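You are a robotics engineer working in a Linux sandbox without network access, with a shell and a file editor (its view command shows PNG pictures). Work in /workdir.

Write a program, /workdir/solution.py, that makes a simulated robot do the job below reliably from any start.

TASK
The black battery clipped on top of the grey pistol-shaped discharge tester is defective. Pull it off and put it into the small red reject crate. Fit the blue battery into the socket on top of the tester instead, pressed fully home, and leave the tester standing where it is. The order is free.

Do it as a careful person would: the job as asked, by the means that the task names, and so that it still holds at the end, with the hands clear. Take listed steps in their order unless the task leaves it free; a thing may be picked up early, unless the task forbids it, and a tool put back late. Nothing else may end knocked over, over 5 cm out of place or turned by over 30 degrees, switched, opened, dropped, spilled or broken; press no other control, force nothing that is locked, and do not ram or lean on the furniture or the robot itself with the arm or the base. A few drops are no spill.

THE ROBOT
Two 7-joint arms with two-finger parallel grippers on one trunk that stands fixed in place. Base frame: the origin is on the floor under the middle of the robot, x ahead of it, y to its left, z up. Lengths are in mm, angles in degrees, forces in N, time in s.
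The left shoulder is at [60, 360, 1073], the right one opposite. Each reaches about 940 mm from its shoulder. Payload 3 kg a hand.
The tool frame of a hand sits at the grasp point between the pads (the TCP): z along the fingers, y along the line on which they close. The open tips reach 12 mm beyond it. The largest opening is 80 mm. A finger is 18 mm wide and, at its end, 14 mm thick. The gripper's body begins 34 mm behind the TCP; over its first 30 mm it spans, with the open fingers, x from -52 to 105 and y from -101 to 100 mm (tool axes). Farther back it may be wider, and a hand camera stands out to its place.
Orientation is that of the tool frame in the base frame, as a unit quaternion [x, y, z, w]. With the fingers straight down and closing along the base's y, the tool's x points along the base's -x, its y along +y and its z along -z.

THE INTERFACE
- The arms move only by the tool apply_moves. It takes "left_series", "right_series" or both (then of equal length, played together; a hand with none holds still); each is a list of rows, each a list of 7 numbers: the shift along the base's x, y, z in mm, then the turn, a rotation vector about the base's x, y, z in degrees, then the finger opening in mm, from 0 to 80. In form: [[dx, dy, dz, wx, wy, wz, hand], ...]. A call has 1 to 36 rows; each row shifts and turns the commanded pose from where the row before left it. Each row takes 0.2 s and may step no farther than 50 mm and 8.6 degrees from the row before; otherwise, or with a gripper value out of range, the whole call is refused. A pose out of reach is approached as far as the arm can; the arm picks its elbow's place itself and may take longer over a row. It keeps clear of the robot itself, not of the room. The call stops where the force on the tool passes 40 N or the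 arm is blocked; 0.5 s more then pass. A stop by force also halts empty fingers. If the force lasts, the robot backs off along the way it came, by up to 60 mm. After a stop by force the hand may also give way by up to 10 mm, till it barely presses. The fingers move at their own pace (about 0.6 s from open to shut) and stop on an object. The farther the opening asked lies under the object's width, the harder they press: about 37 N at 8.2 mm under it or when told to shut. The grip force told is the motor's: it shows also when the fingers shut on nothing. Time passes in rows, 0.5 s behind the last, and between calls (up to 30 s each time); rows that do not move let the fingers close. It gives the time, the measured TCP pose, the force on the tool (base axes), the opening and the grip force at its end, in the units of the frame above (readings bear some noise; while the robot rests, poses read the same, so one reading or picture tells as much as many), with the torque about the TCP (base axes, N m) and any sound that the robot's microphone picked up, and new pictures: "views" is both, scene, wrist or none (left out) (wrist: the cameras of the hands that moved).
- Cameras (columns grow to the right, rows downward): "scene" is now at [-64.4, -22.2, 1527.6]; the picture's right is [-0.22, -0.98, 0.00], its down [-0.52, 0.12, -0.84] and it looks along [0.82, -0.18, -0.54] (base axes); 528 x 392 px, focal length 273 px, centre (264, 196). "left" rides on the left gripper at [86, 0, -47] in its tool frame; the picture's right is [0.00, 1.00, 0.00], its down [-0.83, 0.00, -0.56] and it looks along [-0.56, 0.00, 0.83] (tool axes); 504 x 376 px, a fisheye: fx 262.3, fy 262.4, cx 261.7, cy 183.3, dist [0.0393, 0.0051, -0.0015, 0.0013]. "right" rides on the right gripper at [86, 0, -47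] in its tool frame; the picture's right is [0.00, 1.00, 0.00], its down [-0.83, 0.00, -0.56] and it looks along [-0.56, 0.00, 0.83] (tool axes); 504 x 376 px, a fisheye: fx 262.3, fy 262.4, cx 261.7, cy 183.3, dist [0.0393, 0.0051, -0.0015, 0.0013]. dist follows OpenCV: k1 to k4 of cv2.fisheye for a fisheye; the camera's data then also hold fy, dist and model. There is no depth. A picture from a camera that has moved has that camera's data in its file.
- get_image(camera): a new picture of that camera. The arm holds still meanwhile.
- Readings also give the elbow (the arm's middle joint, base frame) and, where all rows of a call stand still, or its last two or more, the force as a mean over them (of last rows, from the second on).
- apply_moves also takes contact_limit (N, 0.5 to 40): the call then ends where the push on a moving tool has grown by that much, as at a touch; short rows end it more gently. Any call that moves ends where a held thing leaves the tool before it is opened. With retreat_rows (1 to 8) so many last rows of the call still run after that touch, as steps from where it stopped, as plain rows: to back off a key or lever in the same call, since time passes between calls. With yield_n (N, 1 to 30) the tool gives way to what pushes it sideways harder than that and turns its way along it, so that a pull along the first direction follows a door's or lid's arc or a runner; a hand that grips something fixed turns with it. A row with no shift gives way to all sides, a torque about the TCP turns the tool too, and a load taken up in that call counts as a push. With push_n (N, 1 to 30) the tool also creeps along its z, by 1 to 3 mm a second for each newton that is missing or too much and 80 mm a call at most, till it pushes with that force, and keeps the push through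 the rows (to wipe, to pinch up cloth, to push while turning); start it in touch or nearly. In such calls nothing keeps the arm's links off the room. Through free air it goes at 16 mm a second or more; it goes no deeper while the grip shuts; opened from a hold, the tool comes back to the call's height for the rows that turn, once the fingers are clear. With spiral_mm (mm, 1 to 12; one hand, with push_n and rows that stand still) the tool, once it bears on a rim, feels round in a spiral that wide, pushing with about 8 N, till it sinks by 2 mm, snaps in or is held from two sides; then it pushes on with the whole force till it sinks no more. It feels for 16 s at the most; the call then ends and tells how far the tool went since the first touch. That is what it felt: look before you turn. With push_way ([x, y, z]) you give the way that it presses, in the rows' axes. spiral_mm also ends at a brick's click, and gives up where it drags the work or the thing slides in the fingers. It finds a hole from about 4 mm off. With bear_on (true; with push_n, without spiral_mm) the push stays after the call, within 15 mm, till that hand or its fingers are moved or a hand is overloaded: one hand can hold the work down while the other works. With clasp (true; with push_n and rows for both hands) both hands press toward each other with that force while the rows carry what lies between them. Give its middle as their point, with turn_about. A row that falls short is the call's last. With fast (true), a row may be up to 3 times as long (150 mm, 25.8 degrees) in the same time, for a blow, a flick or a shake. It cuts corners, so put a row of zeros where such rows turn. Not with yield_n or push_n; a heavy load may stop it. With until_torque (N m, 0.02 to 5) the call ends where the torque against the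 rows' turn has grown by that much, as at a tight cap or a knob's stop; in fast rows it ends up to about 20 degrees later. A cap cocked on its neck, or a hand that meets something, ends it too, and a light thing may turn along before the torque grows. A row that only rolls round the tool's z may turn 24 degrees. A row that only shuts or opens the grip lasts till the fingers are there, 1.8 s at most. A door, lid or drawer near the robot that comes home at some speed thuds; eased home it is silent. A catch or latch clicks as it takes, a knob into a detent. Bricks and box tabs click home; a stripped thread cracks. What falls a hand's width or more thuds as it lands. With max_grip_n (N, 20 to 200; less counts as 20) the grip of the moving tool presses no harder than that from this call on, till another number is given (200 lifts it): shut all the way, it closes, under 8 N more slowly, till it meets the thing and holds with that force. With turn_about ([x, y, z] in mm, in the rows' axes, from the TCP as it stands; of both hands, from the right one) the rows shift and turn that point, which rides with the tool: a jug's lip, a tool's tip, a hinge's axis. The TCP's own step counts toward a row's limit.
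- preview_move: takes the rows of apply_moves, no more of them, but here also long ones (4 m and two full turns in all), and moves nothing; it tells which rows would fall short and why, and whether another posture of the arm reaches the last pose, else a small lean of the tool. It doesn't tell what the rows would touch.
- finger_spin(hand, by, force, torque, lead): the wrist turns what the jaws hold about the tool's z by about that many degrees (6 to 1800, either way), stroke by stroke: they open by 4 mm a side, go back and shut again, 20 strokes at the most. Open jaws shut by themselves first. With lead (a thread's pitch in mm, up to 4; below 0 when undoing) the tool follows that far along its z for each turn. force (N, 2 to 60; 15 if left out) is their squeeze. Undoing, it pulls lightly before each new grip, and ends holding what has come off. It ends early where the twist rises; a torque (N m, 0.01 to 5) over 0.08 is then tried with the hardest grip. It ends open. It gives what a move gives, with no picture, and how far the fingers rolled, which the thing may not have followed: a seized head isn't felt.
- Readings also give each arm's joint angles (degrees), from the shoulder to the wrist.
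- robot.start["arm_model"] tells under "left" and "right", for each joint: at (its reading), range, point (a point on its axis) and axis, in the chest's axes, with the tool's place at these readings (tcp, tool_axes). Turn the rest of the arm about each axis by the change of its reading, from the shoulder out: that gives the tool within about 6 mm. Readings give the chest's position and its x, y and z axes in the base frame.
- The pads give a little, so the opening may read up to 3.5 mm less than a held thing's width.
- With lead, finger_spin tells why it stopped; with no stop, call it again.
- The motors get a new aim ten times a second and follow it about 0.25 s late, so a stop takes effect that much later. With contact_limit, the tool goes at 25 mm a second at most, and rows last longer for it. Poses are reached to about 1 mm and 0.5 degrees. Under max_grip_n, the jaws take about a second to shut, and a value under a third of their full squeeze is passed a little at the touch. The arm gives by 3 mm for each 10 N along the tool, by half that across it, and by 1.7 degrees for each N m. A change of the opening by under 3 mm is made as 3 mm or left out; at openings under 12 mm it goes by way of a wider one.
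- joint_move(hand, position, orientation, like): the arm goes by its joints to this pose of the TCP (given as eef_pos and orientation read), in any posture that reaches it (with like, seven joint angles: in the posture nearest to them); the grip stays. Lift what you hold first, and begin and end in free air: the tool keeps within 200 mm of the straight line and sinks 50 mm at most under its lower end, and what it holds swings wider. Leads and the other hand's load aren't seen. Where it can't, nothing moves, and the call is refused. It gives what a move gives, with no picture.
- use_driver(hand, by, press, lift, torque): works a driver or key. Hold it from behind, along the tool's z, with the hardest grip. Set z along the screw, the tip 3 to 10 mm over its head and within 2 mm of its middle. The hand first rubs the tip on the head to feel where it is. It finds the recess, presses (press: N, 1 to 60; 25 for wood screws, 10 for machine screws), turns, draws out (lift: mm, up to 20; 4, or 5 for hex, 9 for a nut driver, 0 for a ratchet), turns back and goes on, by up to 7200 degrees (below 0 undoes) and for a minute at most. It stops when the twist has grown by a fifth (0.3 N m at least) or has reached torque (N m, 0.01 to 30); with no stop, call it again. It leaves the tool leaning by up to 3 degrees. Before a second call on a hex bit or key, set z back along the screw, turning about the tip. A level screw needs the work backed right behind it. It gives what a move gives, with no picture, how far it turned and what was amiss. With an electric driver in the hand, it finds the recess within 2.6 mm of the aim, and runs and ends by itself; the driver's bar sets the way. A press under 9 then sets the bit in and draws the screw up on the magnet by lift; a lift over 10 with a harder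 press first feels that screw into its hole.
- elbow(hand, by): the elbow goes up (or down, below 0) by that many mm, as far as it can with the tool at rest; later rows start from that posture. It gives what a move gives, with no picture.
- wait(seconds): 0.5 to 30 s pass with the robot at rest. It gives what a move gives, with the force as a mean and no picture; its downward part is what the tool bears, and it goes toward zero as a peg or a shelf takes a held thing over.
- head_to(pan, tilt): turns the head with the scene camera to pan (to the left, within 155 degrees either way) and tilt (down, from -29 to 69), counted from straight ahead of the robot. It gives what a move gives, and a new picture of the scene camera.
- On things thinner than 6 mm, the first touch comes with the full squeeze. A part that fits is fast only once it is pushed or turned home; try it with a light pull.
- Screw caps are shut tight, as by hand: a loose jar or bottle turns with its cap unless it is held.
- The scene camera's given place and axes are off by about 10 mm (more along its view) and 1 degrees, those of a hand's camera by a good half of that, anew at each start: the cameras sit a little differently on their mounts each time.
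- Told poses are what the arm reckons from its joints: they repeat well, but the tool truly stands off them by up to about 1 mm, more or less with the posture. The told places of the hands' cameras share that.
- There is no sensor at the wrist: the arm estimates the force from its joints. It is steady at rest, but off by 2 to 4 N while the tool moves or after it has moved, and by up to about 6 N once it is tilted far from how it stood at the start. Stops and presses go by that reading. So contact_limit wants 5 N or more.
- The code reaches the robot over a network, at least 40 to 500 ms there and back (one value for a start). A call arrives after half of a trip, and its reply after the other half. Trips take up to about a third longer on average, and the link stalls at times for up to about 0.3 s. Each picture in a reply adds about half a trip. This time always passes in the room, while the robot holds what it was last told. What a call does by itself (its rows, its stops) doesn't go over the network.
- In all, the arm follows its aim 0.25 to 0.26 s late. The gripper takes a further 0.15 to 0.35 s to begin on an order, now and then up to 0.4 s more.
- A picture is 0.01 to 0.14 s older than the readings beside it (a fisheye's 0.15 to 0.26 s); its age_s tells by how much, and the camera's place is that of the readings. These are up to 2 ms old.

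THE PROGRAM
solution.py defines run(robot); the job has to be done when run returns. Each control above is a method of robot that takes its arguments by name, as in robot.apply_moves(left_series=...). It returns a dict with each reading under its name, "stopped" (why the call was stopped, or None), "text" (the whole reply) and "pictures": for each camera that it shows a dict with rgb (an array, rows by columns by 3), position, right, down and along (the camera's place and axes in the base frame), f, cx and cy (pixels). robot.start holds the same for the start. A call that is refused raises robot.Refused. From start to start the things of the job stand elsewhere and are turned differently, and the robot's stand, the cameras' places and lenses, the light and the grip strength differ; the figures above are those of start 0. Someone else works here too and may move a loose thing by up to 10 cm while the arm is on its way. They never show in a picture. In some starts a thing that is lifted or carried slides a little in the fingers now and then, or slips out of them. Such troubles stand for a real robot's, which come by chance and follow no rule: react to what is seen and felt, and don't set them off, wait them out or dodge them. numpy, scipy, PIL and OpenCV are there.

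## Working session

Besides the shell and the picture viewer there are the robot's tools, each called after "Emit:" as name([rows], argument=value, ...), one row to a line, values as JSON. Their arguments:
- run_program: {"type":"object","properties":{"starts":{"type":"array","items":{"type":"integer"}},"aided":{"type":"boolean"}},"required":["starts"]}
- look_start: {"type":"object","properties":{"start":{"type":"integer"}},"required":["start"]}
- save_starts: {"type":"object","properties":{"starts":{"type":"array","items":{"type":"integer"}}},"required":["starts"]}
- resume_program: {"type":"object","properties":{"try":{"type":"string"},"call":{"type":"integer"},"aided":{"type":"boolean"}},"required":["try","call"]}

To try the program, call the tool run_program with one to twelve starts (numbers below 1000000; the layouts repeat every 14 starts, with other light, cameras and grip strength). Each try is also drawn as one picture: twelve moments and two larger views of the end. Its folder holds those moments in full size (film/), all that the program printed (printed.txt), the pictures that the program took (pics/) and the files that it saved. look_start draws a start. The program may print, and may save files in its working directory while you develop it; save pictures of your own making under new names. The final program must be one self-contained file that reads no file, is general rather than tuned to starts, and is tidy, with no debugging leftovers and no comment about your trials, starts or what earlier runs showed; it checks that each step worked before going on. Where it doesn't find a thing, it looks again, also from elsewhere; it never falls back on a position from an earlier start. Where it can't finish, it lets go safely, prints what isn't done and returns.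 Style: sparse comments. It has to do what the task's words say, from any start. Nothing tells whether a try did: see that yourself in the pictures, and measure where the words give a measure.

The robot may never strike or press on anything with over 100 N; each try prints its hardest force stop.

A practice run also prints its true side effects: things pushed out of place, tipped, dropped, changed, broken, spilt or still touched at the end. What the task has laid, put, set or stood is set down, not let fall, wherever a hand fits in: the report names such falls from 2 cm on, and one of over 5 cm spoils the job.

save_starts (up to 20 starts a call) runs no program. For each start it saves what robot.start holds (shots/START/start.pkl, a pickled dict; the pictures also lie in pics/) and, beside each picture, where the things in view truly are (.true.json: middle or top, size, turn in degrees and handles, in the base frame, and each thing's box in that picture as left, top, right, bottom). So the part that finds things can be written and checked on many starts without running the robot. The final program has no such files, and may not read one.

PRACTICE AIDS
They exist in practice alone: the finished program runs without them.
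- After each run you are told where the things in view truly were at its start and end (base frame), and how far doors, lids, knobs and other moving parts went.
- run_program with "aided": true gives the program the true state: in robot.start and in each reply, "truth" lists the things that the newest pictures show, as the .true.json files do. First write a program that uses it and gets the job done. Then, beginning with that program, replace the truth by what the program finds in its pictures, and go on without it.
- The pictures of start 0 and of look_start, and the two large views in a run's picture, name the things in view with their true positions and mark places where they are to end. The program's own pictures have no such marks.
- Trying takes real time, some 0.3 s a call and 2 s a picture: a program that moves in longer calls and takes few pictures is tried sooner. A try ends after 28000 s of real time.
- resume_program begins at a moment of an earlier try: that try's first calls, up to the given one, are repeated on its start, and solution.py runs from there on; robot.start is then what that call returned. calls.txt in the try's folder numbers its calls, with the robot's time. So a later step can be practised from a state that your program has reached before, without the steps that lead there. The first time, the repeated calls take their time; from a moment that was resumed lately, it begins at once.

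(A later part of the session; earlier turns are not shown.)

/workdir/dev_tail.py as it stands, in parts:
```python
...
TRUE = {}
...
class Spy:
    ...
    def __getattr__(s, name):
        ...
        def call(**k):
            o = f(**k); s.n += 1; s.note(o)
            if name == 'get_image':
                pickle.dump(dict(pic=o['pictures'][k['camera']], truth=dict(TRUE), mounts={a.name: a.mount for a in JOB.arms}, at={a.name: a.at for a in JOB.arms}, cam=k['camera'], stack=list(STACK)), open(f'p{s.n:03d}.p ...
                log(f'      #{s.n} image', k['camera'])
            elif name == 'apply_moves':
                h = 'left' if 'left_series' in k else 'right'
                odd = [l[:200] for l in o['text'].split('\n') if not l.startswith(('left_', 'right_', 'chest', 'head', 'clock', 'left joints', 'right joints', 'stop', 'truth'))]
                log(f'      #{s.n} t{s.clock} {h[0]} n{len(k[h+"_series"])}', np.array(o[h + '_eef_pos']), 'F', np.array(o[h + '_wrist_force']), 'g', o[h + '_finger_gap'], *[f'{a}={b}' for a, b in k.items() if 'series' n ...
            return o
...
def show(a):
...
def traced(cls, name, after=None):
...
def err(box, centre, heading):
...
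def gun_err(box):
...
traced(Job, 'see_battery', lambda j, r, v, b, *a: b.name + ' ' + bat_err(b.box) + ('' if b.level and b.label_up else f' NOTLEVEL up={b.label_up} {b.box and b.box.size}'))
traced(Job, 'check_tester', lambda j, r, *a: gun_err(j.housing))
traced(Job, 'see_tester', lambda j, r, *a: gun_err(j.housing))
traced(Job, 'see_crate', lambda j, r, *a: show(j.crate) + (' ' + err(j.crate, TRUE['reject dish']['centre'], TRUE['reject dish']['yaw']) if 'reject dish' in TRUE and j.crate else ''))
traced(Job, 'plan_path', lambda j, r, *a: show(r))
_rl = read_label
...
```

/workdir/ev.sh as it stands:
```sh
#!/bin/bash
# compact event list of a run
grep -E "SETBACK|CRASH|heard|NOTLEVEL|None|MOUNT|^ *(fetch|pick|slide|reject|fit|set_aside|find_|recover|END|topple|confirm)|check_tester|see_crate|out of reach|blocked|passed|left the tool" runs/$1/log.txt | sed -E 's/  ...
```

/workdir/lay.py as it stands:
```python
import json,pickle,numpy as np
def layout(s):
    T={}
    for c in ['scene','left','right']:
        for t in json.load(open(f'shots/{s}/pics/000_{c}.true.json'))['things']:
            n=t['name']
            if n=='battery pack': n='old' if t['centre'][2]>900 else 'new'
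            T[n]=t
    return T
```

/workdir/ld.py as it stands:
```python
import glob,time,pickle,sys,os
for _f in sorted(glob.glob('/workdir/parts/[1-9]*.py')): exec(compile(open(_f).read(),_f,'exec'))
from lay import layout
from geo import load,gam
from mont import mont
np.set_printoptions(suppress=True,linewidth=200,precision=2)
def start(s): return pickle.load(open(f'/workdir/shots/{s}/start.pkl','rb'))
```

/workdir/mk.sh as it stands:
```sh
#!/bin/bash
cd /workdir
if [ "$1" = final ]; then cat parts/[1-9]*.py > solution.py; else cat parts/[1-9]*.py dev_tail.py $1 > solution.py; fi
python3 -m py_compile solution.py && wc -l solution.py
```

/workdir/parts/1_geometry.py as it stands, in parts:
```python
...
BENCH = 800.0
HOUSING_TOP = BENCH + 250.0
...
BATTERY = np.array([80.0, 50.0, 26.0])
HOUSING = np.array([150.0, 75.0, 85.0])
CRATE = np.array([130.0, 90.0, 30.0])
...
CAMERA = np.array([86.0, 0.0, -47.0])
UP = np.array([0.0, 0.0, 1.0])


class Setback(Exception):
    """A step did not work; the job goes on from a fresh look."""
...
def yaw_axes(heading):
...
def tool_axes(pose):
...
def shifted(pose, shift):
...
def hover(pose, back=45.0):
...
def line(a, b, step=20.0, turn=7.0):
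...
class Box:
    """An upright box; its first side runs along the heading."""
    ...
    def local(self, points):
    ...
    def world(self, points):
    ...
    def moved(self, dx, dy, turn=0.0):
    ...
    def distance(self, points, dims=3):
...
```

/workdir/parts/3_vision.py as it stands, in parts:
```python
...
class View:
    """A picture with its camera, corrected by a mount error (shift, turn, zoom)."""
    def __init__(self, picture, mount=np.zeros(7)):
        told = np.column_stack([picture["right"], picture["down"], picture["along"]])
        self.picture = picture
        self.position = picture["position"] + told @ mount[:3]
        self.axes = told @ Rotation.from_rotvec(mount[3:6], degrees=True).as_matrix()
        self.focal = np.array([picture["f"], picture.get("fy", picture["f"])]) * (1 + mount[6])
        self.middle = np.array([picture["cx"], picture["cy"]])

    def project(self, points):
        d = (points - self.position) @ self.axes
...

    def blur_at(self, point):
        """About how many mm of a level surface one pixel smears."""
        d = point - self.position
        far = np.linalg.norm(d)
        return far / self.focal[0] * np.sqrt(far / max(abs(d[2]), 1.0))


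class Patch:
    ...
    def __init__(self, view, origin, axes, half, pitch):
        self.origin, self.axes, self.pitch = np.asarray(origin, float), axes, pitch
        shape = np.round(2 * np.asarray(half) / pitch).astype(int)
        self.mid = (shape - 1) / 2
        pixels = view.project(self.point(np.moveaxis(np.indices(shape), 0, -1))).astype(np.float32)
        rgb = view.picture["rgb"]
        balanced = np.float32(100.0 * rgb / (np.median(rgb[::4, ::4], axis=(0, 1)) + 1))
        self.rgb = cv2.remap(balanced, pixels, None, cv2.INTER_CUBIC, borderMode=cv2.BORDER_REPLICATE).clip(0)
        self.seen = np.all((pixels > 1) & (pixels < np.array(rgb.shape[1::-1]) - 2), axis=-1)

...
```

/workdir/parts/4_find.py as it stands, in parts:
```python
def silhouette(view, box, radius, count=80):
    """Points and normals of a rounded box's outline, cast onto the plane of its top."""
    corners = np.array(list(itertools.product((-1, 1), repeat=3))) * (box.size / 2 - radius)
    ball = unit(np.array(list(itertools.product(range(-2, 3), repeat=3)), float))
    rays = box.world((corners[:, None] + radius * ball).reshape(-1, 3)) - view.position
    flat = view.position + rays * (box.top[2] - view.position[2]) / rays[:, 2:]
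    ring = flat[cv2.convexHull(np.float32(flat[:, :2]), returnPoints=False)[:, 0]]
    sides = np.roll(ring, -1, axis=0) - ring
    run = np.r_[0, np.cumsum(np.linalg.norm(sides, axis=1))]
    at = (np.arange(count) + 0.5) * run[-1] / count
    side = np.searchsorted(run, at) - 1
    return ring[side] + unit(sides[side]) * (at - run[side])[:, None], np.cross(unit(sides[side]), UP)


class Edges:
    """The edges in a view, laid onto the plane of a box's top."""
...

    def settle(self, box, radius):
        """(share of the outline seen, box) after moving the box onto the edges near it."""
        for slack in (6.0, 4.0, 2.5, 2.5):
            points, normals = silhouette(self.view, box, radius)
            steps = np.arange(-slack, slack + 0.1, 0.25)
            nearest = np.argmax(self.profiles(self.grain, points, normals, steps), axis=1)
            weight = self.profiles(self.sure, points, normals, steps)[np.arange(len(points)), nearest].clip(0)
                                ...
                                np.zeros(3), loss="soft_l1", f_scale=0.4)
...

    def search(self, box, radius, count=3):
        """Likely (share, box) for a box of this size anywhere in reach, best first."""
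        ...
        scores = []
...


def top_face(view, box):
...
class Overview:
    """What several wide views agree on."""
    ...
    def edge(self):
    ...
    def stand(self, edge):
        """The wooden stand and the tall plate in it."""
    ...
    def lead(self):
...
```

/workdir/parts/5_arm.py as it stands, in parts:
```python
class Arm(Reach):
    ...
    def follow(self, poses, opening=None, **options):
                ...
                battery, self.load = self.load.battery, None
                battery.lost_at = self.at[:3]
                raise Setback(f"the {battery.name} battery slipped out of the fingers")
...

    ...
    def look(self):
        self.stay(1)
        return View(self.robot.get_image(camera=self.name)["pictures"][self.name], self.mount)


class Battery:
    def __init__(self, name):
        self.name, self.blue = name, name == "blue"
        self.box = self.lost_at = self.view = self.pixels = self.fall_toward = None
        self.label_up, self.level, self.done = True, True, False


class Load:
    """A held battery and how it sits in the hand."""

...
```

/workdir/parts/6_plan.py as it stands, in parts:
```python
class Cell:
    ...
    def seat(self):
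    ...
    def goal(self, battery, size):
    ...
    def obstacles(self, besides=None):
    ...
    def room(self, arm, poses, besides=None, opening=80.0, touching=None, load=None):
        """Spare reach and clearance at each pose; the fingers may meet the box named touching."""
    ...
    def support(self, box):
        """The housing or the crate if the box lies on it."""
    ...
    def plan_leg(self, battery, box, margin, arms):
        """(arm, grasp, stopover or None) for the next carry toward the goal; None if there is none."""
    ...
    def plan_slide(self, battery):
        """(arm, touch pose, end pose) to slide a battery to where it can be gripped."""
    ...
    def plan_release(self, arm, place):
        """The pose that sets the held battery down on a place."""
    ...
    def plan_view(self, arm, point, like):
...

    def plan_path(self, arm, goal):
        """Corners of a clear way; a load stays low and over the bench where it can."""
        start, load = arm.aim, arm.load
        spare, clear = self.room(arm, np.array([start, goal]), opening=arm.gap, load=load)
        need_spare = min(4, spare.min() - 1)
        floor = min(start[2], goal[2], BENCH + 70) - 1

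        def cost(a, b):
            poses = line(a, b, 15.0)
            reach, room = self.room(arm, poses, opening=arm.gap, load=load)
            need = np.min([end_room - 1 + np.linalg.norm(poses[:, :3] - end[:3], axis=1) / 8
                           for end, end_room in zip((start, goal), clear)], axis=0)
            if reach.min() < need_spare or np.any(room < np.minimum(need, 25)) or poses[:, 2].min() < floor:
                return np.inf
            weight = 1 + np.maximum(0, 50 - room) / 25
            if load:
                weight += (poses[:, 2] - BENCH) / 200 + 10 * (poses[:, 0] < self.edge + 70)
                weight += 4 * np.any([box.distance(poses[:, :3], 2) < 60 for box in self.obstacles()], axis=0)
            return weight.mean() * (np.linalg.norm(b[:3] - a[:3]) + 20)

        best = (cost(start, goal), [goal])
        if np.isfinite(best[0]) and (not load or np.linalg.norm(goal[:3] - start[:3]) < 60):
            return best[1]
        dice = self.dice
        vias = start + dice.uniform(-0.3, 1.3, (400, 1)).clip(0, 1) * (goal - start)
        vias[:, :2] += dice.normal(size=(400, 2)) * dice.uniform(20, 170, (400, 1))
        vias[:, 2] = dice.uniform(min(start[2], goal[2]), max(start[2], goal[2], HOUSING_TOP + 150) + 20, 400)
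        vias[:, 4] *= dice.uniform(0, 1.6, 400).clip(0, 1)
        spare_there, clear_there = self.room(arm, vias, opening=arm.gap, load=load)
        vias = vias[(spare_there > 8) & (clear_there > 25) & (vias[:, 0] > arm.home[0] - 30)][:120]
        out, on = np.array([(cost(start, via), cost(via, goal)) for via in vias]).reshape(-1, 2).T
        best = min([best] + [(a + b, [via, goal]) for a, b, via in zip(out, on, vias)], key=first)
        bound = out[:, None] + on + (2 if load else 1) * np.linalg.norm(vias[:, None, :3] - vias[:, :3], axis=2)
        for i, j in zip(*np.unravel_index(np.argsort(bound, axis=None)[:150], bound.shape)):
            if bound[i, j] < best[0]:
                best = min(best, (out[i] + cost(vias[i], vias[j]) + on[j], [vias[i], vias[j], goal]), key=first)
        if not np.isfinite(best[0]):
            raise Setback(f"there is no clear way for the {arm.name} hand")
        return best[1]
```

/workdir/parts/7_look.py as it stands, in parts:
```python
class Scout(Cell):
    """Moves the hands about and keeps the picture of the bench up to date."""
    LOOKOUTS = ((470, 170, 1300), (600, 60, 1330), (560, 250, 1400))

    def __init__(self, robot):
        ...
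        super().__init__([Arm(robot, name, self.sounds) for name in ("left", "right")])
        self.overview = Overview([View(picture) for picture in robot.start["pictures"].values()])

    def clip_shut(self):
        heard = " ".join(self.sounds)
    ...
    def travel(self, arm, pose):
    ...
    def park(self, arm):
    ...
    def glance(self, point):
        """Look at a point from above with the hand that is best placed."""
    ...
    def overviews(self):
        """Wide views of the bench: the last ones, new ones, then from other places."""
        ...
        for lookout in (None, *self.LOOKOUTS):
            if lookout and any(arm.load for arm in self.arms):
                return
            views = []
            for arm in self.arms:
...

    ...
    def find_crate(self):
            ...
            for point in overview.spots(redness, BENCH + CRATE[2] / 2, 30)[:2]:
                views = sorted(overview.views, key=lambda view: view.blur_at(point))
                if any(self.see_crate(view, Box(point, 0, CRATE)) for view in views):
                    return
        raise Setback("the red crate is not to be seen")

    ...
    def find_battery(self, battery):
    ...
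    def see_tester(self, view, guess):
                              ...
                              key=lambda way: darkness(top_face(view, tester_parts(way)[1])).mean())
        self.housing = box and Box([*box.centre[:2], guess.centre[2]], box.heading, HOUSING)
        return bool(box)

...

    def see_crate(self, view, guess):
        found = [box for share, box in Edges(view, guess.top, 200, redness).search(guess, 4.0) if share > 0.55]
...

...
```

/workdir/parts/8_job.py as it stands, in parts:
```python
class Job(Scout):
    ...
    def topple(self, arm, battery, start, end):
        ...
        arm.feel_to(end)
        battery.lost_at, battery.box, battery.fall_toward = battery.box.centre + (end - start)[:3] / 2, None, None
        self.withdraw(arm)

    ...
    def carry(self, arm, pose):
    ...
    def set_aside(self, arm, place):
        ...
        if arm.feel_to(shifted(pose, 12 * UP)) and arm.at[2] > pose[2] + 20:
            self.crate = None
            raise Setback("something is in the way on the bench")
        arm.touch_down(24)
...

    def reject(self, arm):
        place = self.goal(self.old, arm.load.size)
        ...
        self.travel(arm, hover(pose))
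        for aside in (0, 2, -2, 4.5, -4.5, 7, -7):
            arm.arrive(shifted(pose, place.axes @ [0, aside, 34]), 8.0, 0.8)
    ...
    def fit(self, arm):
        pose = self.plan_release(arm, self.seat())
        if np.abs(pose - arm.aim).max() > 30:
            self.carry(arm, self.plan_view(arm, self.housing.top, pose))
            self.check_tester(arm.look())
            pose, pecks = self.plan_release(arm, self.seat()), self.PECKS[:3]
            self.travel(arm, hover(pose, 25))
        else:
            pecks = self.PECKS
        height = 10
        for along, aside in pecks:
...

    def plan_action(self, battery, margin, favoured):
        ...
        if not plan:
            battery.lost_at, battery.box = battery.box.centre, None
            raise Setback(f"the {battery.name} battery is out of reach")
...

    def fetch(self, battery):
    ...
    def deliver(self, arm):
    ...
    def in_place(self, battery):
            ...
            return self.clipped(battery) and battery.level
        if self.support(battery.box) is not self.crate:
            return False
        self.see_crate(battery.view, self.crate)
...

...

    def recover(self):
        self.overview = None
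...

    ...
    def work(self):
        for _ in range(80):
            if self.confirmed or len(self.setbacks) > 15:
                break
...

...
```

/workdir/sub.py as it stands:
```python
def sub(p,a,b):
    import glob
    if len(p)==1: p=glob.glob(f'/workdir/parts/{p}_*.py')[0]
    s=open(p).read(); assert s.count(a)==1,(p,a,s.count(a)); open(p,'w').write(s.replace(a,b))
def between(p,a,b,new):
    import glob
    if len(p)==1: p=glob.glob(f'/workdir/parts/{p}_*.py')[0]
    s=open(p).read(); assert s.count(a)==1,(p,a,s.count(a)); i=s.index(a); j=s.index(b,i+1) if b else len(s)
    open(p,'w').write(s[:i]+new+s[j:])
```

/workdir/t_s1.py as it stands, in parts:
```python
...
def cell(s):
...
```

View /workdir/runs/018_start100/film.png

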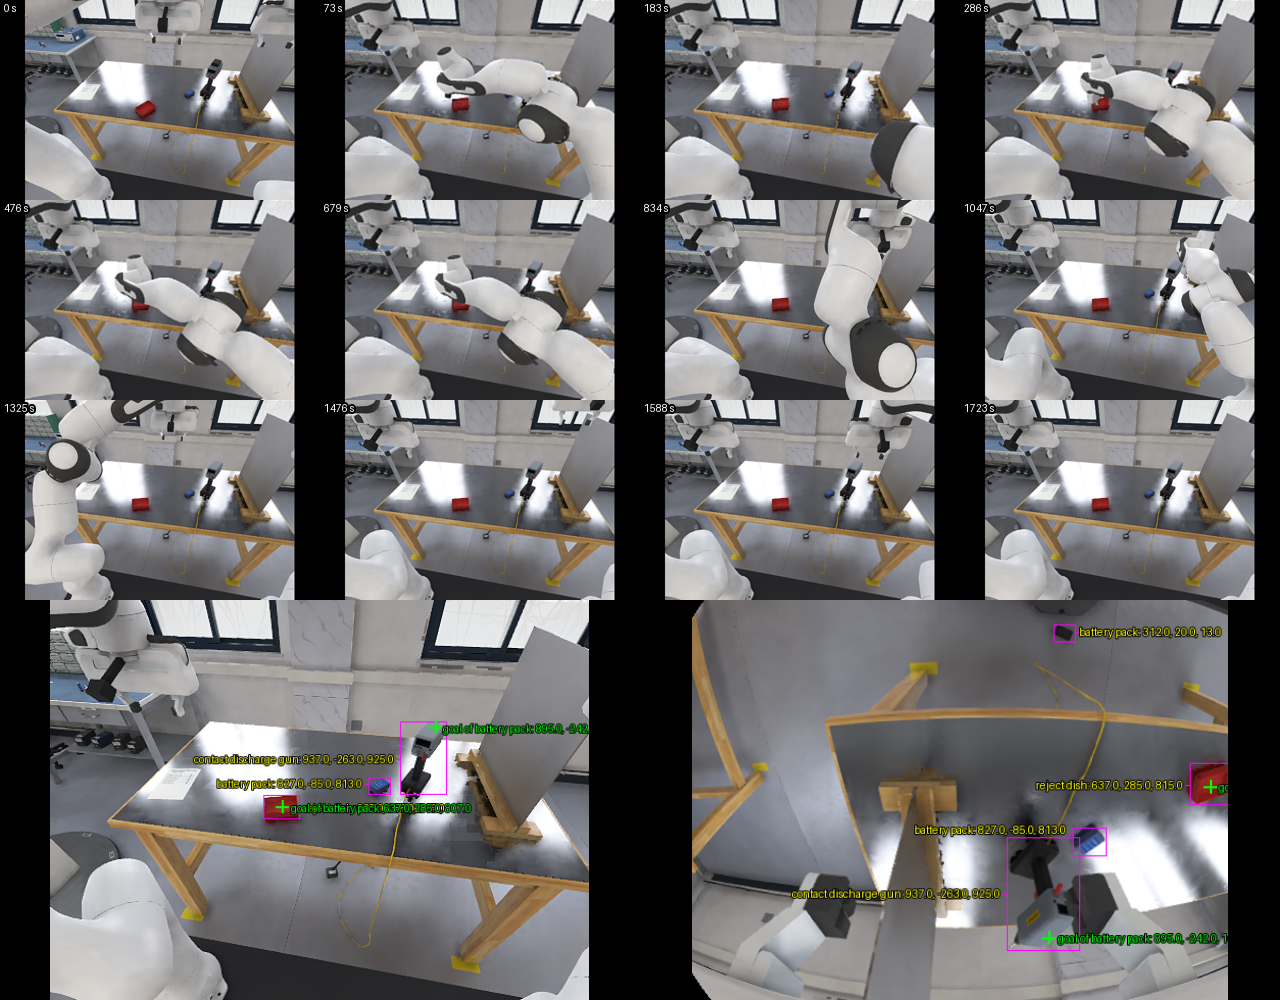

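```bash
cd /workdir && sed -n 87,165p runs/018_start104/log.txt | grep -v "park\|free" | cut -c1-150 | head -70; grep -n "see_tester\|see_crate\|see_battery blue" runs/018_start104/log.txt | head; grep -n -A14 -m1 "^find_crate" runs/018_start109/log.txt | cut -c1-120; ./ev.sh 018_start109 | grep -v "None" | head -40;  ./ev.sh 018_start111 | grep -v "None" | head -40
```

```text
find_battery black
 glance [794. -33. 860.]
  plan_path ([ 694.   21. 1055.  107.   -9.   -0.] [755.  -1. 948. 141. -18.   0.]) 0.5s
      #45 t78.8 r n19 [ 693.6   21.6 1056.1] F [-1.4 -2.9  1.4] g 80.0 
      #46 t80.7 r n6 [753.8   0.1 948.9] F [-1.5 -1.8  1.5] g 80.0 
      #47 t81.5 r n1 [755.   -2.  947.4] F [-0.2 -1.5  2.1] g 80.0 
      #48 t82.4 r n1 [755.   -1.8 947.6] F [-0.3 -1.5  1.9] g 80.0 
      #49 image right
 see_battery black Box([792.1 -41.6 813. ] 169.3) 0.3s
fetch black
 calibrate left black [792. -42. 825. -11.  25.   0.]
   plan_path ([ 678.    0. 1054.  136.  -15.    0.] [ 380. -420. 1303.    0.    0.    0.]) 0.6s
      #50 t85.2 r n4 [ 678.4   -0.7 1053.5] F [-0.4 -2.1  0.3] g 80.0 
      #51 t89.8 r n20 [ 380.  -420.5 1303.8] F [ 1.8 -1.3 -1. ] g 80.0 
  plan_path ([ 820.  -37. 1075. -171.  -35.    0.]) 0.0s
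      #52 t95.3 l n24 [ 802.2  -19.4 1084.5] F [-1.6 -1.2  1.7] g 80.0 
      #53 t96.1 l n1 [ 820.1  -36.8 1075.6] F [-0.8 -0.7  3.7] g 80.0 
      #54 t97.0 l n1 [ 820.2  -37.  1074.5] F [-1.3 -0.7  3.5] g 80.0 
      #55 image left
  plan_path ([ 771.   45. 1073. -171.   -4.    0.] [ 734.   67. 1096.   39.   -1.    0.] [793.  32. 920.  89. -35.   0.]) 0.8s
      #56 t100.7 l n5 [ 771.    45.  1071.3] F [-2.6 -0.5  1.7] g 80.0 
      #57 t106.9 l n24 [ 742.7   62.3 1091.6] F [-0.9 -1.6  1.3] g 80.0 
      #58 t108.8 l n6 [ 734.9   66.2 1096.8] F [-2.3  0.8  2.2] g 80.0 
      #59 t111.3 l n9 [794.5  33.  921.3] F [-2.2  1.4  3.3] g 80.0 
      #60 t112.2 l n1 [794.2  32.8 921.4] F [-2.   1.5  3.6] g 80.0 
      #61 image left
  plan_path ([752.  36. 952.  89. -21.   0.] [782.  23. 950. -71.  15.   0.] [782. -13. 958. -71.  15.   0.]) 0.5s
      #62 t114.5 l n3 [754.1  36.1 952.9] F [-2.6  0.1  2.2] g 80.0 
      #63 t120.0 l n24 [782.5  24.3 951. ] F [-2.  -0.8  1.8] g 80.0 
      #64 t121.0 l n2 [782.8 -10.9 958.4] F [-0.8 -1.5  3.6] g 80.0 
      #65 t121.8 l n1 [782.2 -13.8 958.7] F [-0.9 -1.6  3.3] g 80.0 
      #66 t122.7 l n1 [782.2 -13.7 958.6] F [-0.9 -1.6  3.3] g 80.0 
      #67 image left
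  see_battery black Box([788.9 -48.3 813. ] 169.6) 0.3s
   MOUNT [4.01, -5.57, 8.59, -0.05, 0.28, -0.01, 0.15]
  see_battery black Box([792.2 -42.  813. ] 169.6) 0.3s
 pick left black [792. -42. 825. -10.  25.   0.] None
  plan_path ([769. -38. 883. -10.  25.   0.]) 0.0s
      #68 t127.0 l n9 [769.3 -38.2 882.2] F [-3.1 -0.9  0.8] g 80.0 
      #69 t127.8 l n1 [769.3 -38.3 882.1] F [-3.1 -1.   0.9] g 80.0 
      #70 image left
  see_battery black Box([792.9 -42.3 813. ] 169.6) 0.3s
      #71 t129.5 l n1 [769.3 -38.3 882.2] F [-3.1 -1.   0.9] g 68.0 
      #72 t133.5 l n13 [792.5 -43.4 825. ] F [-1.2  0.1  1.5] g 68.0 contact_limit=10 
      #73 t134.4 l n1 [792.5 -43.4 825. ] F [-1.6  0.   1.6] g 68.0 
      #74 t135.2 l n1 [792.8 -42.7 825. ] F [-1.9 -0.6  1.8] g 68.0 
      #75 t137.0 l n1 [792.8 -42.6 825.1] F [-2.  -0.9  2.3] g 49.8 
      #76 t138.4 l n3 [792.6 -41.8 831.3] F [-1.  -1.9 -0.6] g 49.8 
reject left
      #77 t139.9 l n4 [784.7 -40.2 858. ] F [-2.7 -0.3 -0.5] g 49.8 
SETBACK there is no clear way for the left hand ['reject', 'plan_path']
recover
reject left
SETBACK there is no clear way for the left hand ['reject', 'plan_path']
recover
set_aside left Box([772.5 -35.  813. ] -10.4)
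SETBACK there is no clear way for the left hand ['set_aside', 'plan_path']
recover
set_aside left Box([772.5  35.  813. ] -10.4)
SETBACK there is no clear way for the left hand ['set_aside', 'plan_path']
recover
set_aside left Box([772.5  70.  813. ] -10.4)
11: see_tester Box([ 829.5 -167.6 1007.5] 161.1) 0.3s
13: see_crate Box([702.3 193.3 815. ] -52.3) 0.5s
23: see_battery blue Box([643.7  57.3 813. ] 124.6) 0.3s
13:find_crate
14- see_crate None 0.5s
15- see_crate None 0.5s
16- see_crate Box([700.1 212.9 815. ] 18.6) 0.5s
17-find_battery blue
18- glance [632. -68. 860.]
19-  park left
20-  plan_path ([616. -81. 959. 220.   0.   0.]) 0.0s
21-      #6 t15.3 r n9 [616.  -80.3 958.1] F [ 1.  -0.1  0.3] g 80.0 
22-      #7 t16.2 r n1 [617.1 -80.9 959. ] F [ 0.  -0.3  1.2] g 80.0 
23-      #8 image right
24-      free [-0.7 -0.4 -1.8] 0.8
25- see_battery blue Box([616.3 -69.8 813. ] 183.8) 0.3s
26-fetch black
27- calibrate right black [ 874.  -74. 1075.   38.   30.    0.]
find_tester
find_crate
 see_crate Box([700.1 212.9 815. ] 18.6) 0.5s
find_battery blue
fetch black
 MOUNT [-4.12, -3.06, -3.65, 0.07, -0.08, 0.07, -0.08]
 #29 t50.6 r n2 [ 876.4 -66.8 1067.5]  g 50.0 heard: pop
reject right
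 see_crate Box([662. 205.4 815. ] 19.6) 0.5s
see_crate Box([660.1 204.4 815. ] 19.0) 0.5s
fetch blue
fit right
 check_tester Box([ 885.6 -60.1 1007.5] 36.2) 0.0s
 #81 t135.6 r n6 [ 876.8 -65.5 1075.5]  g 49.8 push_n=30 heard: snap
confirm
 find_crate
 see_crate Box([660.1 204.4 815. ] 19.0) 0.5s
 see_crate Box([660.1 204.4 815. ] 19.0) 0.6s
 see_crate Box([660.1 204.4 815. ] 19.0) 0.6s
 see_crate Box([660.1 204.4 815. ] 19.0) 0.5s
 see_crate Box([660.1 204.4 815. ] 19.0) 0.5s
 see_crate Box([660.1 204.4 815. ] 19.0) 0.6s
 see_crate Box([660.1 204.4 815. ] 19.0) 0.5s
 see_crate Box([660.1 204.4 815. ] 19.0) 0.5s
 see_crate Box([660.1 204.4 815. ] 19.0) 0.5s
 see_crate Box([660.1 204.4 815. ] 19.0) 0.4s
 see_crate Box([660.1 204.4 815. ] 19.0) 0.5s
 see_crate Box([660.1 204.4 815. ] 19.0) 0.5s
SETBACK the red crate is not to be seen ['confirm', 'find_crate']
recover
confirm
 find_crate
 see_crate Box([660.1 204.4 815. ] 19.0) 0.5s
 see_crate Box([660.1 204.4 815. ] 19.0) 0.5s
 see_crate Box([660.1 204.4 815. ] 19.0) 0.5s
 see_crate Box([660.1 204.4 815. ] 19.0) 0.5s
 see_crate Box([660.1 204.4 815. ] 19.0) 0.5s
 see_crate Box([660.1 204.4 815. ] 19.0) 0.5s
 see_crate Box([660.1 204.4 815. ] 19.0) 0.5s
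 see_crate Box([660.1 204.4 815. ] 19.0) 0.5s
find_tester
find_crate
 see_crate Box([678. 442.6 815. ] -72.7) 0.5s
find_battery blue
fetch black
 MOUNT [3.35, -4.74, 5.34, -0.32, 0.21, -0.04, 0.25]
 #45 t83.3 l n2 [ 691.3 -147.6 1066.3]  g 50.2 heard: pop
reject left
 see_crate Box([677.8 442.3 815. ] -71.9) 0.5s
 #62 t119.5 l n3 [678.3 442.9 828. ]  g 51.9 stopped in row 3 (left hand): the force on the tool passed its limit a
see_crate Box([678.5 444.1 815. ] -72.0) 0.5s
fetch blue
 MOUNT [-1.6, -5.28, -8.57, 0.09, 0.12, 0.12, -0.13]
fit right
 check_tester Box([ 691.6 -147.1 1007.5] 128.8) 0.0s
 #102 t194.6 r n6 [ 691.9 -147.8 1072.2]  g 49.9 push_n=30 heard: snap
confirm
 find_crate
 see_crate Box([678.5 444.1 815. ] -72.0) 0.5s
 see_crate Box([678.5 444.1 815. ] -72.0) 0.5s
 see_crate Box([678.5 444.1 815. ] -72.0) 0.5s
 see_crate Box([678.5 444.1 815. ] -72.0) 0.5s
 see_crate Box([678.5 444.1 815. ] -72.0) 0.5s
 see_crate Box([678.5 444.1 815. ] -72.0) 0.5s
 see_crate Box([678.5 444.1 815. ] -72.0) 0.5s
 see_crate Box([678.5 444.1 815. ] -72.0) 0.5s
 see_crate Box([678.5 444.1 815. ] -72.0) 0.5s
 see_crate Box([678.5 444.1 815. ] -72.0) 0.5s
 see_crate Box([678.5 444.1 815. ] -72.0) 0.5s
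 see_crate Box([678.5 444.1 815. ] -72.0) 0.6s
SETBACK the red crate is not to be seen ['confirm', 'find_crate']
recover
confirm
 find_crate
 see_crate Box([678.5 444.1 815. ] -72.0) 0.5s
 see_crate Box([678.5 444.1 815. ] -72.0) 0.6s
 see_crate Box([678.5 444.1 815. ] -72.0) 0.6s
 see_crate Box([678.5 444.1 815. ] -72.0) 0.5s
 see_crate Box([678.5 444.1 815. ] -72.0) 0.6s
 see_crate Box([678.5 444.1 815. ] -72.0) 0.5s
```

```bash
cd /workdir && cat t_s1.py | head -30; cat > t_104.py <<'E'
from t_s1 import *
c=cell(6)
arm=c.arms[0]
c.housing=Box([832.8,-172.6,1007.5],161.1,HOUSING); c.crate=Box([702.3,193.3,815],-52.3,CRATE); c.new.box=Box([643.7,57.3,813],124.6,BATTERY)
c.old.box=Box([792.9,-42.3,813],169.6,BATTERY)
g=np.array([792.8,-42.6,825.1,-10.4,25,0])
arm.load=Load(c.old,g); c.old.box=None; arm.gap=49.8
arm.aim=np.array([784.7,-40.2,858,-10.4,25,0])
print(c.room(arm,np.array([g,arm.aim]),opening=49.8,load=arm.load))
for d in ([0,0,20],[0,0,60],[0,20,0],[0,60,0],[-20,0,0],[-60,0,0],[0,100,0]):
    print(d,c.room(arm,shifted(arm.aim,d)[None],opening=49.8,load=arm.load))
pl=Box([772.5,35,813],-10.4,BATTERY); p=hover(c.plan_release(arm,pl),35); print(p)
print(c.room(arm,line(arm.aim,p,15),opening=49.8,load=arm.load))
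E
python3 t_104.py | tail -12
```

```text
from ld import *
class R: pass
def cell(s):
    r=R(); r.start=start(s)
    T=layout(s); c=Cell([Arm(r,n,[]) for n in ('left','right')])
    c.housing=Box([*T['old']['centre'][:2],1007.5],T['old']['yaw']-90,HOUSING)
    c.crate=Box(T['reject dish']['centre'],T['reject dish']['yaw'],CRATE); c.edge=490
    c.new.box=Box(T['new']['centre'],T['new']['yaw']-90,BATTERY); return c
if __name__=='__main__':
  for s in (1,15):
    c=cell(s); a=c.arms[0]; box=c.new.box; print(box.centre,c.housing.centre)
    for tilt in (-35,-40,-44,-48,-52,-56):
      for turn in (0,-15,15):
        b=a.bearing(box.centre); p=a.pose(box.top+tip_height(tilt)*UP-10*yaw_axes(b)[:,0],b+turn+180,tilt)
        sp,ce,ra=a.solve(p[None]); d=np.array([ce[0,:,2]-BENCH-ra]+[o.distance(ce[0])-ra for o in c.obstacles(c.new)])
        print(tilt,turn,p[3].round(),sp,'bench',d[0].min().round(),d[0].argmin()-len(a.HAND),'obst',d[1:].min().round(),d[1:].min(axis=0).argmin()-len(a.HAND))
(array([39.34, 51.22]), array([12.35, 20.76]))
[0, 0, 20] (array([52.82]), array([1.11]))
[0, 0, 60] (array([54.22]), array([-17.4]))
[0, 20, 0] (array([61.08]), array([22.62]))
[0, 60, 0] (array([79.63]), array([19.3]))
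[-20, 0, 0] (array([67.98]), array([21.54]))
[-60, 0, 0] (array([100.81]), array([24.33]))
[0, 100, 0] (array([96.55]), array([25.8]))
[764.83  36.41 872.12 -10.4   16.     0.  ]
(array([57.34, 63.15, 68.65, 73.83, 78.68, 83.2 ]), array([18.14, 18.67, 23.94, 32.4 , 42.65, 44.4 ]))
```

```bash
cd /workdir && cat > e1.py <<'E'
from sub import *
# --- vision: rows hidden by a load
sub('3','''        self.middle = np.array([picture["cx"], picture["cy"]])
''','''        self.middle = np.array([picture["cx"], picture["cy"]])
        self.limit = np.array(picture["rgb"].shape[1::-1]) - 2.0
''')
sub('3','(pixels < np.array(rgb.shape[1::-1]) - 2)','(pixels < view.limit)')
sub('1','''UP = np.array([0.0, 0.0, 1.0])
''','''UP = np.array([0.0, 0.0, 1.0])
CORNERS = np.array(list(itertools.product((-1.0, 1.0), repeat=3)))
''')
sub('4','''    corners = np.array(list(itertools.product((-1, 1), repeat=3))) * (box.size / 2 - radius)''','''    corners = CORNERS * (box.size / 2 - radius)''')
sub('4','''    def settle(self, box, radius):''','''    def settle(self, box, radius, doubt=6.0):''')
sub('4','for slack in (6.0, 4.0, 2.5, 2.5):','for slack in (doubt, 4.0, 2.5, 2.5):')
sub('4','''    def search(self, box, radius, count=3):''','''    def check(self, box, radius, doubt):
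        """The box, refined, if the part of its outline that is in sight is where it should be."""
        share, box = self.settle(box, radius, doubt)
        in_sight = np.mean(self.view.shows(self.view.project(silhouette(self.view, box, radius)[0])))
        return box if share > 0.55 * max(in_sight, 0.3) else None

    def search(self, box, radius, count=3):''')
sub('3','''    def blur_at(self, point):''','''    def shows(self, pixels):
        return np.all((pixels > 1) & (pixels < self.limit), axis=-1)

    def blur_at(self, point):''')
sub('3','np.all((pixels > 1) & (pixels < view.limit), axis=-1)','view.shows(pixels)')
between('5','''        return View(self.robot.get_image''','''

class Battery''','''        view = View(self.robot.get_image(camera=self.name)["pictures"][self.name], self.mount)
        if self.load:
            corners = self.load.centre + CORNERS * self.load.size / 2 @ self.load.axes.T
            view.limit[1] = view.project(self.at[:3] + corners @ tool_axes(self.at).T)[:, 1].min() - 8
        return view
''')
# --- paths
between('6','    def plan_path(self, arm, goal):',None,'''    def plan_path(self, arm, goal):
        for margin in (25, 12, 5):
            corners = self.search_path(arm, goal, margin)
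            if corners:
                return corners
        raise Setback(f"there is no clear way for the {arm.name} hand")

    def waypoints(self, arm, start, goal):
        """Poses in free air that a way from start to goal might go by."""
        vias = start + self.dice.uniform(-0.3, 1.3, (400, 1)).clip(0, 1) * (goal - start)
        low, high = sorted((start, goal), key=lambda end: end[2])
        vias[:, :2] += self.dice.normal(size=(400, 2)) * self.dice.uniform(20, 170, (400, 1))
        vias[:, 2] = self.dice.uniform(low[2], max(high[2], HOUSING_TOP + 150) + 20, 400)
        vias[:, 4] *= self.dice.uniform(0, 1.6, 400).clip(0, 1)
        if arm.load:
            shafts = itertools.product(range(0, 360, 30), (120, 170, 230), (0, high[2] - low[2]))
            vias = np.vstack([shifted(high, yaw_axes(turn) @ [out, 0, -down]) for turn, out, down in shafts] + [vias])
        spare, clear = self.room(arm, vias, opening=arm.gap, load=arm.load)
        return vias[(spare > 8) & (clear > 25) & (vias[:, 0] > arm.home[0] - 30)][:130]

    def search_path(self, arm, goal, margin):
        """Corners of a clear way; a load stays low and over the bare bench where it can."""
        start, load = arm.aim, arm.load
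        spare, clear = self.room(arm, np.array([start, goal]), opening=arm.gap, load=load)
        need_spare = min(4, spare.min() - 1)

        def fall(height):
            return bool(load) * ((height - BENCH) / 90) ** 2

        def cost(a, b):
            poses = line(a, b, 15.0)
            reach, room = self.room(arm, poses, opening=arm.gap, load=load)
            need = np.min([end_room - 1 + np.linalg.norm(poses[:, :3] - end[:3], axis=1) / 8
                           for end, end_room in zip((start, goal), clear)], axis=0)
            if reach.min() < need_spare or np.any(room < np.minimum(need, margin)):
                return np.inf
            weight = 1 + np.maximum(0, 50 - room) / 25
            if load:
                brink = poses[:, 0] - self.edge < 50 + (poses[:, 2] - BENCH) / 3
                cluttered = np.any([box.distance(poses[:, :3], 2) < 60 for box in self.obstacles()], axis=0)
                weight += fall(poses[:, 2]) + (2 + fall(poses[:, 2])) * (3 * brink + 2 * cluttered)
            return weight.mean() * (np.linalg.norm(b[:3] - a[:3]) + 20)

        best = (cost(start, goal), [goal])
        if np.isfinite(best[0]) and (not load or np.linalg.norm(goal[:3] - start[:3]) < 60):
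            return best[1]
        vias = self.waypoints(arm, start, goal)
        out, on = np.array([(cost(start, via), cost(via, goal)) for via in vias]).reshape(-1, 2).T
        best = min([best] + [(a + b, [via, goal]) for a, b, via in zip(out, on, vias)], key=first)
        apart = np.linalg.norm(vias[:, None, :3] - vias[:, :3], axis=2) + 20
        bound = out[:, None] + on + apart * (1 + fall((vias[:, None, 2] + vias[:, 2]) / 2))
        for i, j in zip(*np.unravel_index(np.argsort(bound, axis=None)[:200], bound.shape)):
            if bound[i, j] < best[0]:
                best = min(best, (out[i] + cost(vias[i], vias[j]) + on[j], [vias[i], vias[j], goal]), key=first)
        return best[1] if np.isfinite(best[0]) else None
''')
# --- scout
sub('7','''        self.overview = Overview([View(picture) for picture in robot.start["pictures"].values()])
''','''        self.overview = Overview([View(picture) for picture in robot.start["pictures"].values()])
        self.searches = [self.find_bench, self.find_tester, self.find_crate]
''')
sub('7','''            if lookout and any(arm.load for arm in self.arms):
                return
''','')
sub('7','''                views = sorted(overview.views, key=lambda view: view.blur_at(point))
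                if any(self.see_crate(view, Box(point, 0, CRATE)) for view in views):
                    return
''','''                view = self.glance(point + 70 * UP)
                if view and self.see_crate(view, Box(point, 0, CRATE)):
                    return
''')
between('7','''        self.housing = box and Box(''','''    def see_crate''','''        if box:
            self.housing = Box([*box.centre[:2], guess.centre[2]], box.heading, HOUSING)
        return bool(box)

    def check_tester(self, view):
        """Follow a nudge of the tester; its long sides tell more than its rounded ends."""
        box = Edges(view, self.housing.top, 130).check(self.housing, 10.0, 6.0)
        if box:
            along, aside, _ = self.housing.local(box.centre)
            self.housing = Box(self.housing.world([along * (abs(along) > 5), aside, 0]), box.heading, HOUSING)
        return bool(box)

    def check_crate(self, view):
        box = Edges(view, self.crate.top, 130, redness).check(self.crate, 4.0, 18.0)
        self.crate = box or self.crate
        return bool(box)

''')
sub('7','LOOKOUTS = ((470, 170, 1300), (600, 60, 1330), (560, 250, 1400))','LOOKOUTS = ((470, 200, 1300), (620, 150, 1300), (560, 330, 1380))')
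# --- job
between('8','    def reject(self, arm):','''        for aside in (0, 2''','''    def approach(self, arm, rise, check):
        """Bring the load over its goal and check that place from there, else from higher up."""
        battery, size = arm.load.battery, arm.load.size
        pose = self.plan_release(arm, self.goal(battery, size))
        self.carry(arm, shifted(hover(pose, 20), rise * UP))
        if not check(arm.look()):
            self.travel(arm, self.plan_view(arm, self.goal(battery, size).centre, pose))
            view = arm.look()
            if not (self.see_tester(view, self.housing) if battery.blue else self.see_crate(view, self.crate)):
                self.searches = [self.find_tester if battery.blue else self.find_crate]
                raise Setback(f"the place for the {battery.name} battery is not where it was")
        pose = self.plan_release(arm, self.goal(battery, size))
        self.travel(arm, shifted(pose, (rise + 10) * UP))
        return pose

    def reject(self, arm):
        pose = self.approach(arm, 45, self.check_crate)
        place = self.goal(self.old, arm.load.size)
''')
between('8','''        pose = self.plan_release(arm, self.seat())
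        if np.abs''','''        height = 10''','''        pose, pecks = self.plan_release(arm, self.seat()), self.PECKS
        if np.abs(pose - arm.aim).max() > 25:
            pose, pecks = self.approach(arm, 20, self.check_tester), self.PECKS[:3]
''')
sub('8','''            self.crate = None
            raise Setback("something is in the way on the bench")''','''            self.searches = [self.find_crate]
            raise Setback("something is in the way on the bench")''')
between('8','''        if self.support(battery.box) is not self.crate:
            return False''','''    def recover''','''        if self.crate.distance(battery.box.centre) < 100:
            self.see_crate(battery.view, self.crate)
        return battery.level and self.crate.distance(battery.box.world(CORNERS * battery.box.size / 2), 2).max() < 2

    def confirm(self):
        """With the hands clear, see that both batteries are still there; one in doubt gets a close look."""
        for arm in self.arms:
            self.park(arm)
        self.overview, self.confirmed = None, True
        views = next(self.overviews()).views
        for battery, colour in ((self.old, darkness), (self.new, blueness)):
            if not any(np.mean(colour(top_face(view, battery.box)) > 0) > 0.25 for view in views):
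                battery.lose(battery.box.centre)

    def step(self):
        battery = self.new if self.old.done else self.old
        holder = next((arm for arm in self.arms if arm.load), None)
        if holder:
            self.deliver(holder)
        elif self.searches:
            self.searches[0]()
            self.searches.pop(0)
        elif not self.old.box:
            self.find_battery(self.old)
        elif not self.new.box:
            self.find_battery(self.new)
        elif battery.done:
            self.confirm()
        else:
            battery.done = self.in_place(battery)
            if not battery.done:
                self.fetch(battery)

''')
sub('8','if self.confirmed or len(self.setbacks) > 15:','if self.confirmed and self.old.done and self.new.done or len(self.setbacks) > 15:')
sub('5','''        self.label_up, self.level, self.done = True, True, False
''','''        self.label_up, self.level, self.done = True, True, False

    def lose(self, near):
        self.box, self.lost_at, self.done = None, near, False
''')
sub('5','battery.lost_at = self.at[:3]','battery.lose(self.at[:3])')
sub('8','''        battery.lost_at, battery.box, battery.fall_toward = battery.box.centre + (end - start)[:3] / 2, None, None
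''','''        battery.lose(battery.box.centre + (end - start)[:3] / 2)
        battery.fall_toward = None
''')
sub('8','battery.lost_at, battery.box = battery.box.centre, None','battery.lose(battery.box.centre)')
sub('dev_tail.py',"""traced(Job, 'check_tester', lambda j, r, *a: gun_err(j.housing))""","""traced(Job, 'check_tester', lambda j, r, *a: f'{r} ' + gun_err(j.housing))
_crate = lambda j, r, *a: f'{r} ' + show(j.crate) + (' ' + err(j.crate, TRUE['reject dish']['centre'], TRUE['reject dish']['yaw']) if 'reject dish' in TRUE and j.crate else '')
traced(Job, 'check_crate', _crate)""")
between('dev_tail.py',"traced(Job, 'see_crate',","traced(Job, 'plan_path'","traced(Job, 'see_crate', _crate)\n")
sub('dev_tail.py',"cam=k['camera'], stack","cam=k['camera'], boxes={n: b and (b.centre, b.heading, b.size) for n, b in (('housing', JOB.housing), ('crate', JOB.crate))}, loads={a.name: a.load and (a.load.centre, a.load.axes, a.load.size) for a in JOB.arms}, stack")
E
python3 e1.py && ./mk.sh && cat t_plan.py
```

```text
1514 solution.py
import glob,time,pickle
for f in sorted(glob.glob('parts/[1-6]*.py')): exec(open(f).read())
from lay import layout
class R: pass
for s in range(14):
    r=R(); r.start=pickle.load(open(f'shots/{s}/start.pkl','rb'))
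    T=layout(s); c=Cell([Arm(r,n,[]) for n in ('left','right')])
    c.housing=Box([*T['old']['centre'][:2],1007.5],T['old']['yaw']-90,HOUSING)
    c.crate=Box(T['reject dish']['centre'],T['reject dish']['yaw'],CRATE); c.edge=490
    c.old.box=c.seat(); c.new.box=Box(T['new']['centre'],T['new']['yaw']-90,BATTERY)
    t0=time.time(); out=[]
    for b in (c.old,c.new):
        for k in range(4):
            leg=c.plan_leg(b,b.box)
            if leg is None:
                sl=c.plan_slide(b)
                if sl is None: out.append('FAIL'); break
                out.append(f'slide {sl[0].name[0]} {sl[1][3:5].round()} {(sl[2]-sl[1])[:2].round()}'); b.box=b.box.moved(*(sl[2]-sl[1])[:2]); continue
            a,p,stop=leg
            v=c.plan_view(a,b.box.top,p); a.aim=v; ob=[int(x[3]) for x in c.plan_orbit(a,b.box.top,p)]
            a.aim=a.home; n1=len(c.plan_path(a,v))
            a.load=Load(b,p,50); a.aim=hover(p); g=stop or c.goal(b,BATTERY); b.box=None
            q=c.plan_release(a,g); w=c.plan_view(a,g.centre,q); n2=len(c.plan_path(a,hover(q) if stop else w)); a.load=None; b.box=g
            out.append(f"{b.name} {a.name[0]} {p[3:5].round()} v{v[3:5].round()}{ob}->{q[3:5].round()} {n1}{n2}"+(f' stop{stop.centre[:2]}' if stop else f' w{w[3:5].round()}'))
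            if not stop: break
    print(s,' | '.join(out).replace('.','').replace('  ',' '),round(time.time()-t0,1))
```

```bash
cd /workdir && cat > t_plan.py <<'E'
from t_s1 import *
def f(p): return str(p[:5].round().astype(int)).replace('  ',' ').replace('  ',' ')
for s in range(14):
    c=cell(s); c.old.box=c.seat()
    ov=Overview([View(p) for p in start(s)['pictures'].values()]); c.edge=ov.edge(); c.fixtures,c.lead=ov.stand(c.edge),ov.lead()
    t0=time.time(); out=[]
    for b in (c.old,c.new):
        for k in range(4):
            leg=c.plan_leg(b,b.box,5.,c.arms)
            if leg is None:
                sl=c.plan_slide(b)
                if sl is None: out.append('FAIL'); break
                out.append(f'slide {sl[0].name[0]}'); b.box=b.box.moved(*(sl[2]-sl[1])[:2]); continue
            a,p,stop=leg
            a.load=Load(b,p); a.gap=50; a.aim=hover(shifted(p,7*UP),20); g=stop or c.goal(b,BATTERY); b.box=None
            q=c.plan_release(a,g); w=hover(q,35) if stop else shifted(hover(q,20),(20 if b.blue else 45)*UP)
            path=c.plan_path(a,w); a.load=None; b.box=g
            out.append(f"{b.name} {a.name[0]} {f(a.aim)} "+' '.join(f(x) for x in path)+(' stop' if stop else ''))
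            if not stop: break
    print(s,'edge',c.edge,round(time.time()-t0,1),'\n   '+'\n   '.join(out))
E
python3 t_plan.py
```

```text
0 edge 472.5 2.3 
   black l [ 633 -188 1108 -4 20] [ 633 -68 1108 -4 20] [633 42 900 -4 20] [849 257 900 11 20]
   slide l
   blue l [779 103 858 -64 20] [ 712 6 1075 -59 20] [ 633 -188 1121 -4 20]
1 edge 522.5 3.5 
   black r [ 679 -223 1107 -14 0] [ 679 -103 1107 -14 0] [694 57 906 20 0] [587 162 899 41 0]
   slide l
   blue l [ 728 -47 858 -128 20] [ 729 -117 1124 -14 26] [ 669 -221 1124 -14 26]
2 edge 477.5 2.0 
   black r [ 888 -239 1108 -26 25] [ 828 -343 1108 -26 25] [ 627 -228 910 -32 13] [584 239 900 -38 25]
   blue r [820 -78 857 136 -30] [ 835 -78 1096 146 -30] [ 887 -239 1120 154 -30]
3 edge 477.5 2.2 
   black r [ 829 -233 1108 72 25] [ 681 -148 1108 72 25] [ 629 -118 900 72 25] [614 289 900 56 25]
   blue r [721 136 858 77 25] [620 -37 863 74 24] [ 727 -165 1111 73 4] [ 832 -222 1121 72 25]
4 edge 477.5 2.1 
   black l [ 632 -271 1107 -40 30] [ 717 -123 1107 -40 30] [ 717 -123 899 -40 30] [624 263 899 -56 30]
   blue r [681 -16 858 -25 10] [ 753 -41 1061 -25 10] [ 637 -275 1121 -40 10]
5 edge 487.5 2.0 
   black l [ 682 -206 1107 -67 30] [ 767 -59 1107 -67 30] [797 -7 899 -67 30] [534 351 899 -16 30]
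   blue l [834 232 858 -7 25] [ 743 -103 1121 -67 25] [ 683 -207 1121 -67 25]
6 edge 522.5 3.3 
   black r [ 825 -170 1108 -19 20] [ 740 -23 1108 -19 20] [764 8 865 -45 20] stop
   black l [770 2 858 -45 10] [789 48 872 -46 10] [697 203 900 -52 10]
   blue r [645 64 858 125 -20] [ 766 -34 1093 147 -20] [ 825 -170 1121 161 -20]
7 edge 477.5 1.9 
   black l [ 737 37 1108 -14 10] [ 822 184 1108 -14 10] [826 215 920 -14 7] [828 352 900 -14 10]
   blue l [ 579 -119 858 -85 10] [ 600 -128 955 -85 10] [ 703 -80 1098 -37 10] [ 737 37 1121 -14 10]
8 edge 472.5 3.3 
   black r [ 836 -139 1108 5 20] [ 776 -35 1108 5 20] [712 26 975 2 15] [676 35 865 0 20] stop
   black l [688 35 857 0 0] [706 222 857 30 0] [591 421 899 30 0]
   blue r [544 145 858 13 20] [721 61 858 5 20] [ 765 71 1085 11 20] [ 836 -139 1121 5 20]
9 edge 482.5 1.8 
   black l [ 664 -147 1108 -38 20] [ 724 -43 1108 -38 20] [706 129 921 -31 6] [619 374 900 -4 20]
   blue l [835 42 858 -68 25] [ 765 20 1075 -58 25] [ 653 -138 1121 -38 25]
10 edge 472.5 2.4 
   black l [ 826 -45 1106 -53 35] [ 722 -105 1106 -53 35] [596 -45 901 -53 35] [585 401 901 -45 32]
   blue l [ 701 204 858 -110 25] [ 787 98 1096 -85 29] [ 825 -44 1123 -53 34]
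11 edge 472.5 1.9 
   black r [ 870 -75 1107 38 30] [ 766 -15 1107 38 30] [695 52 926 26 30] [641 199 899 19 30]
   blue r [596 -65 858 4 25] [ 766 -15 1122 38 28] [ 870 -75 1122 38 28]
12 edge 482.5 2.2 
   black r [ 808 -151 1108 70 25] [ 704 -91 1108 70 25] [636 18 940 72 5] [610 288 900 76 25]
   blue r [ 609 -183 858 -29 20] [ 638 -79 1079 -22 13] [ 813 -138 1121 70 20]
13 edge 467.5 2.0 
   black l [ 687 -142 1108 -51 20] [ 772 6 1108 -51 20] [802 58 900 -51 20] [675 450 900 -72 20]
   blue r [506 222 857 31 0] [650 161 919 -6 0] [ 691 -27 1120 -51 0] [ 691 -147 1120 -51 0]
```

```bash
cd /workdir && cat > e1.py <<'E'
from sub import *
sub('6','''                cluttered = np.any([box.distance(poses[:, :3], 2) < 60 for box in self.obstacles()], axis=0)''','''                cluttered = np.any([box.distance(poses[:, :3], 2) < 45 + box.size[2] / 3
                                    for box in self.obstacles()], axis=0)''')
E
python3 e1.py && python3 t_plan.py | grep -A2 "^2 " && ./mk.sh
```

```text
2 edge 477.5 2.1 
   black r [ 888 -239 1108 -26 25] [ 741 -154 1108 -26 25] [ 689 -124 900 -26 25] [584 239 900 -38 25]
   blue r [820 -78 857 136 -30] [ 835 -78 1096 146 -30] [ 887 -239 1120 154 -30]
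1515 solution.py
```

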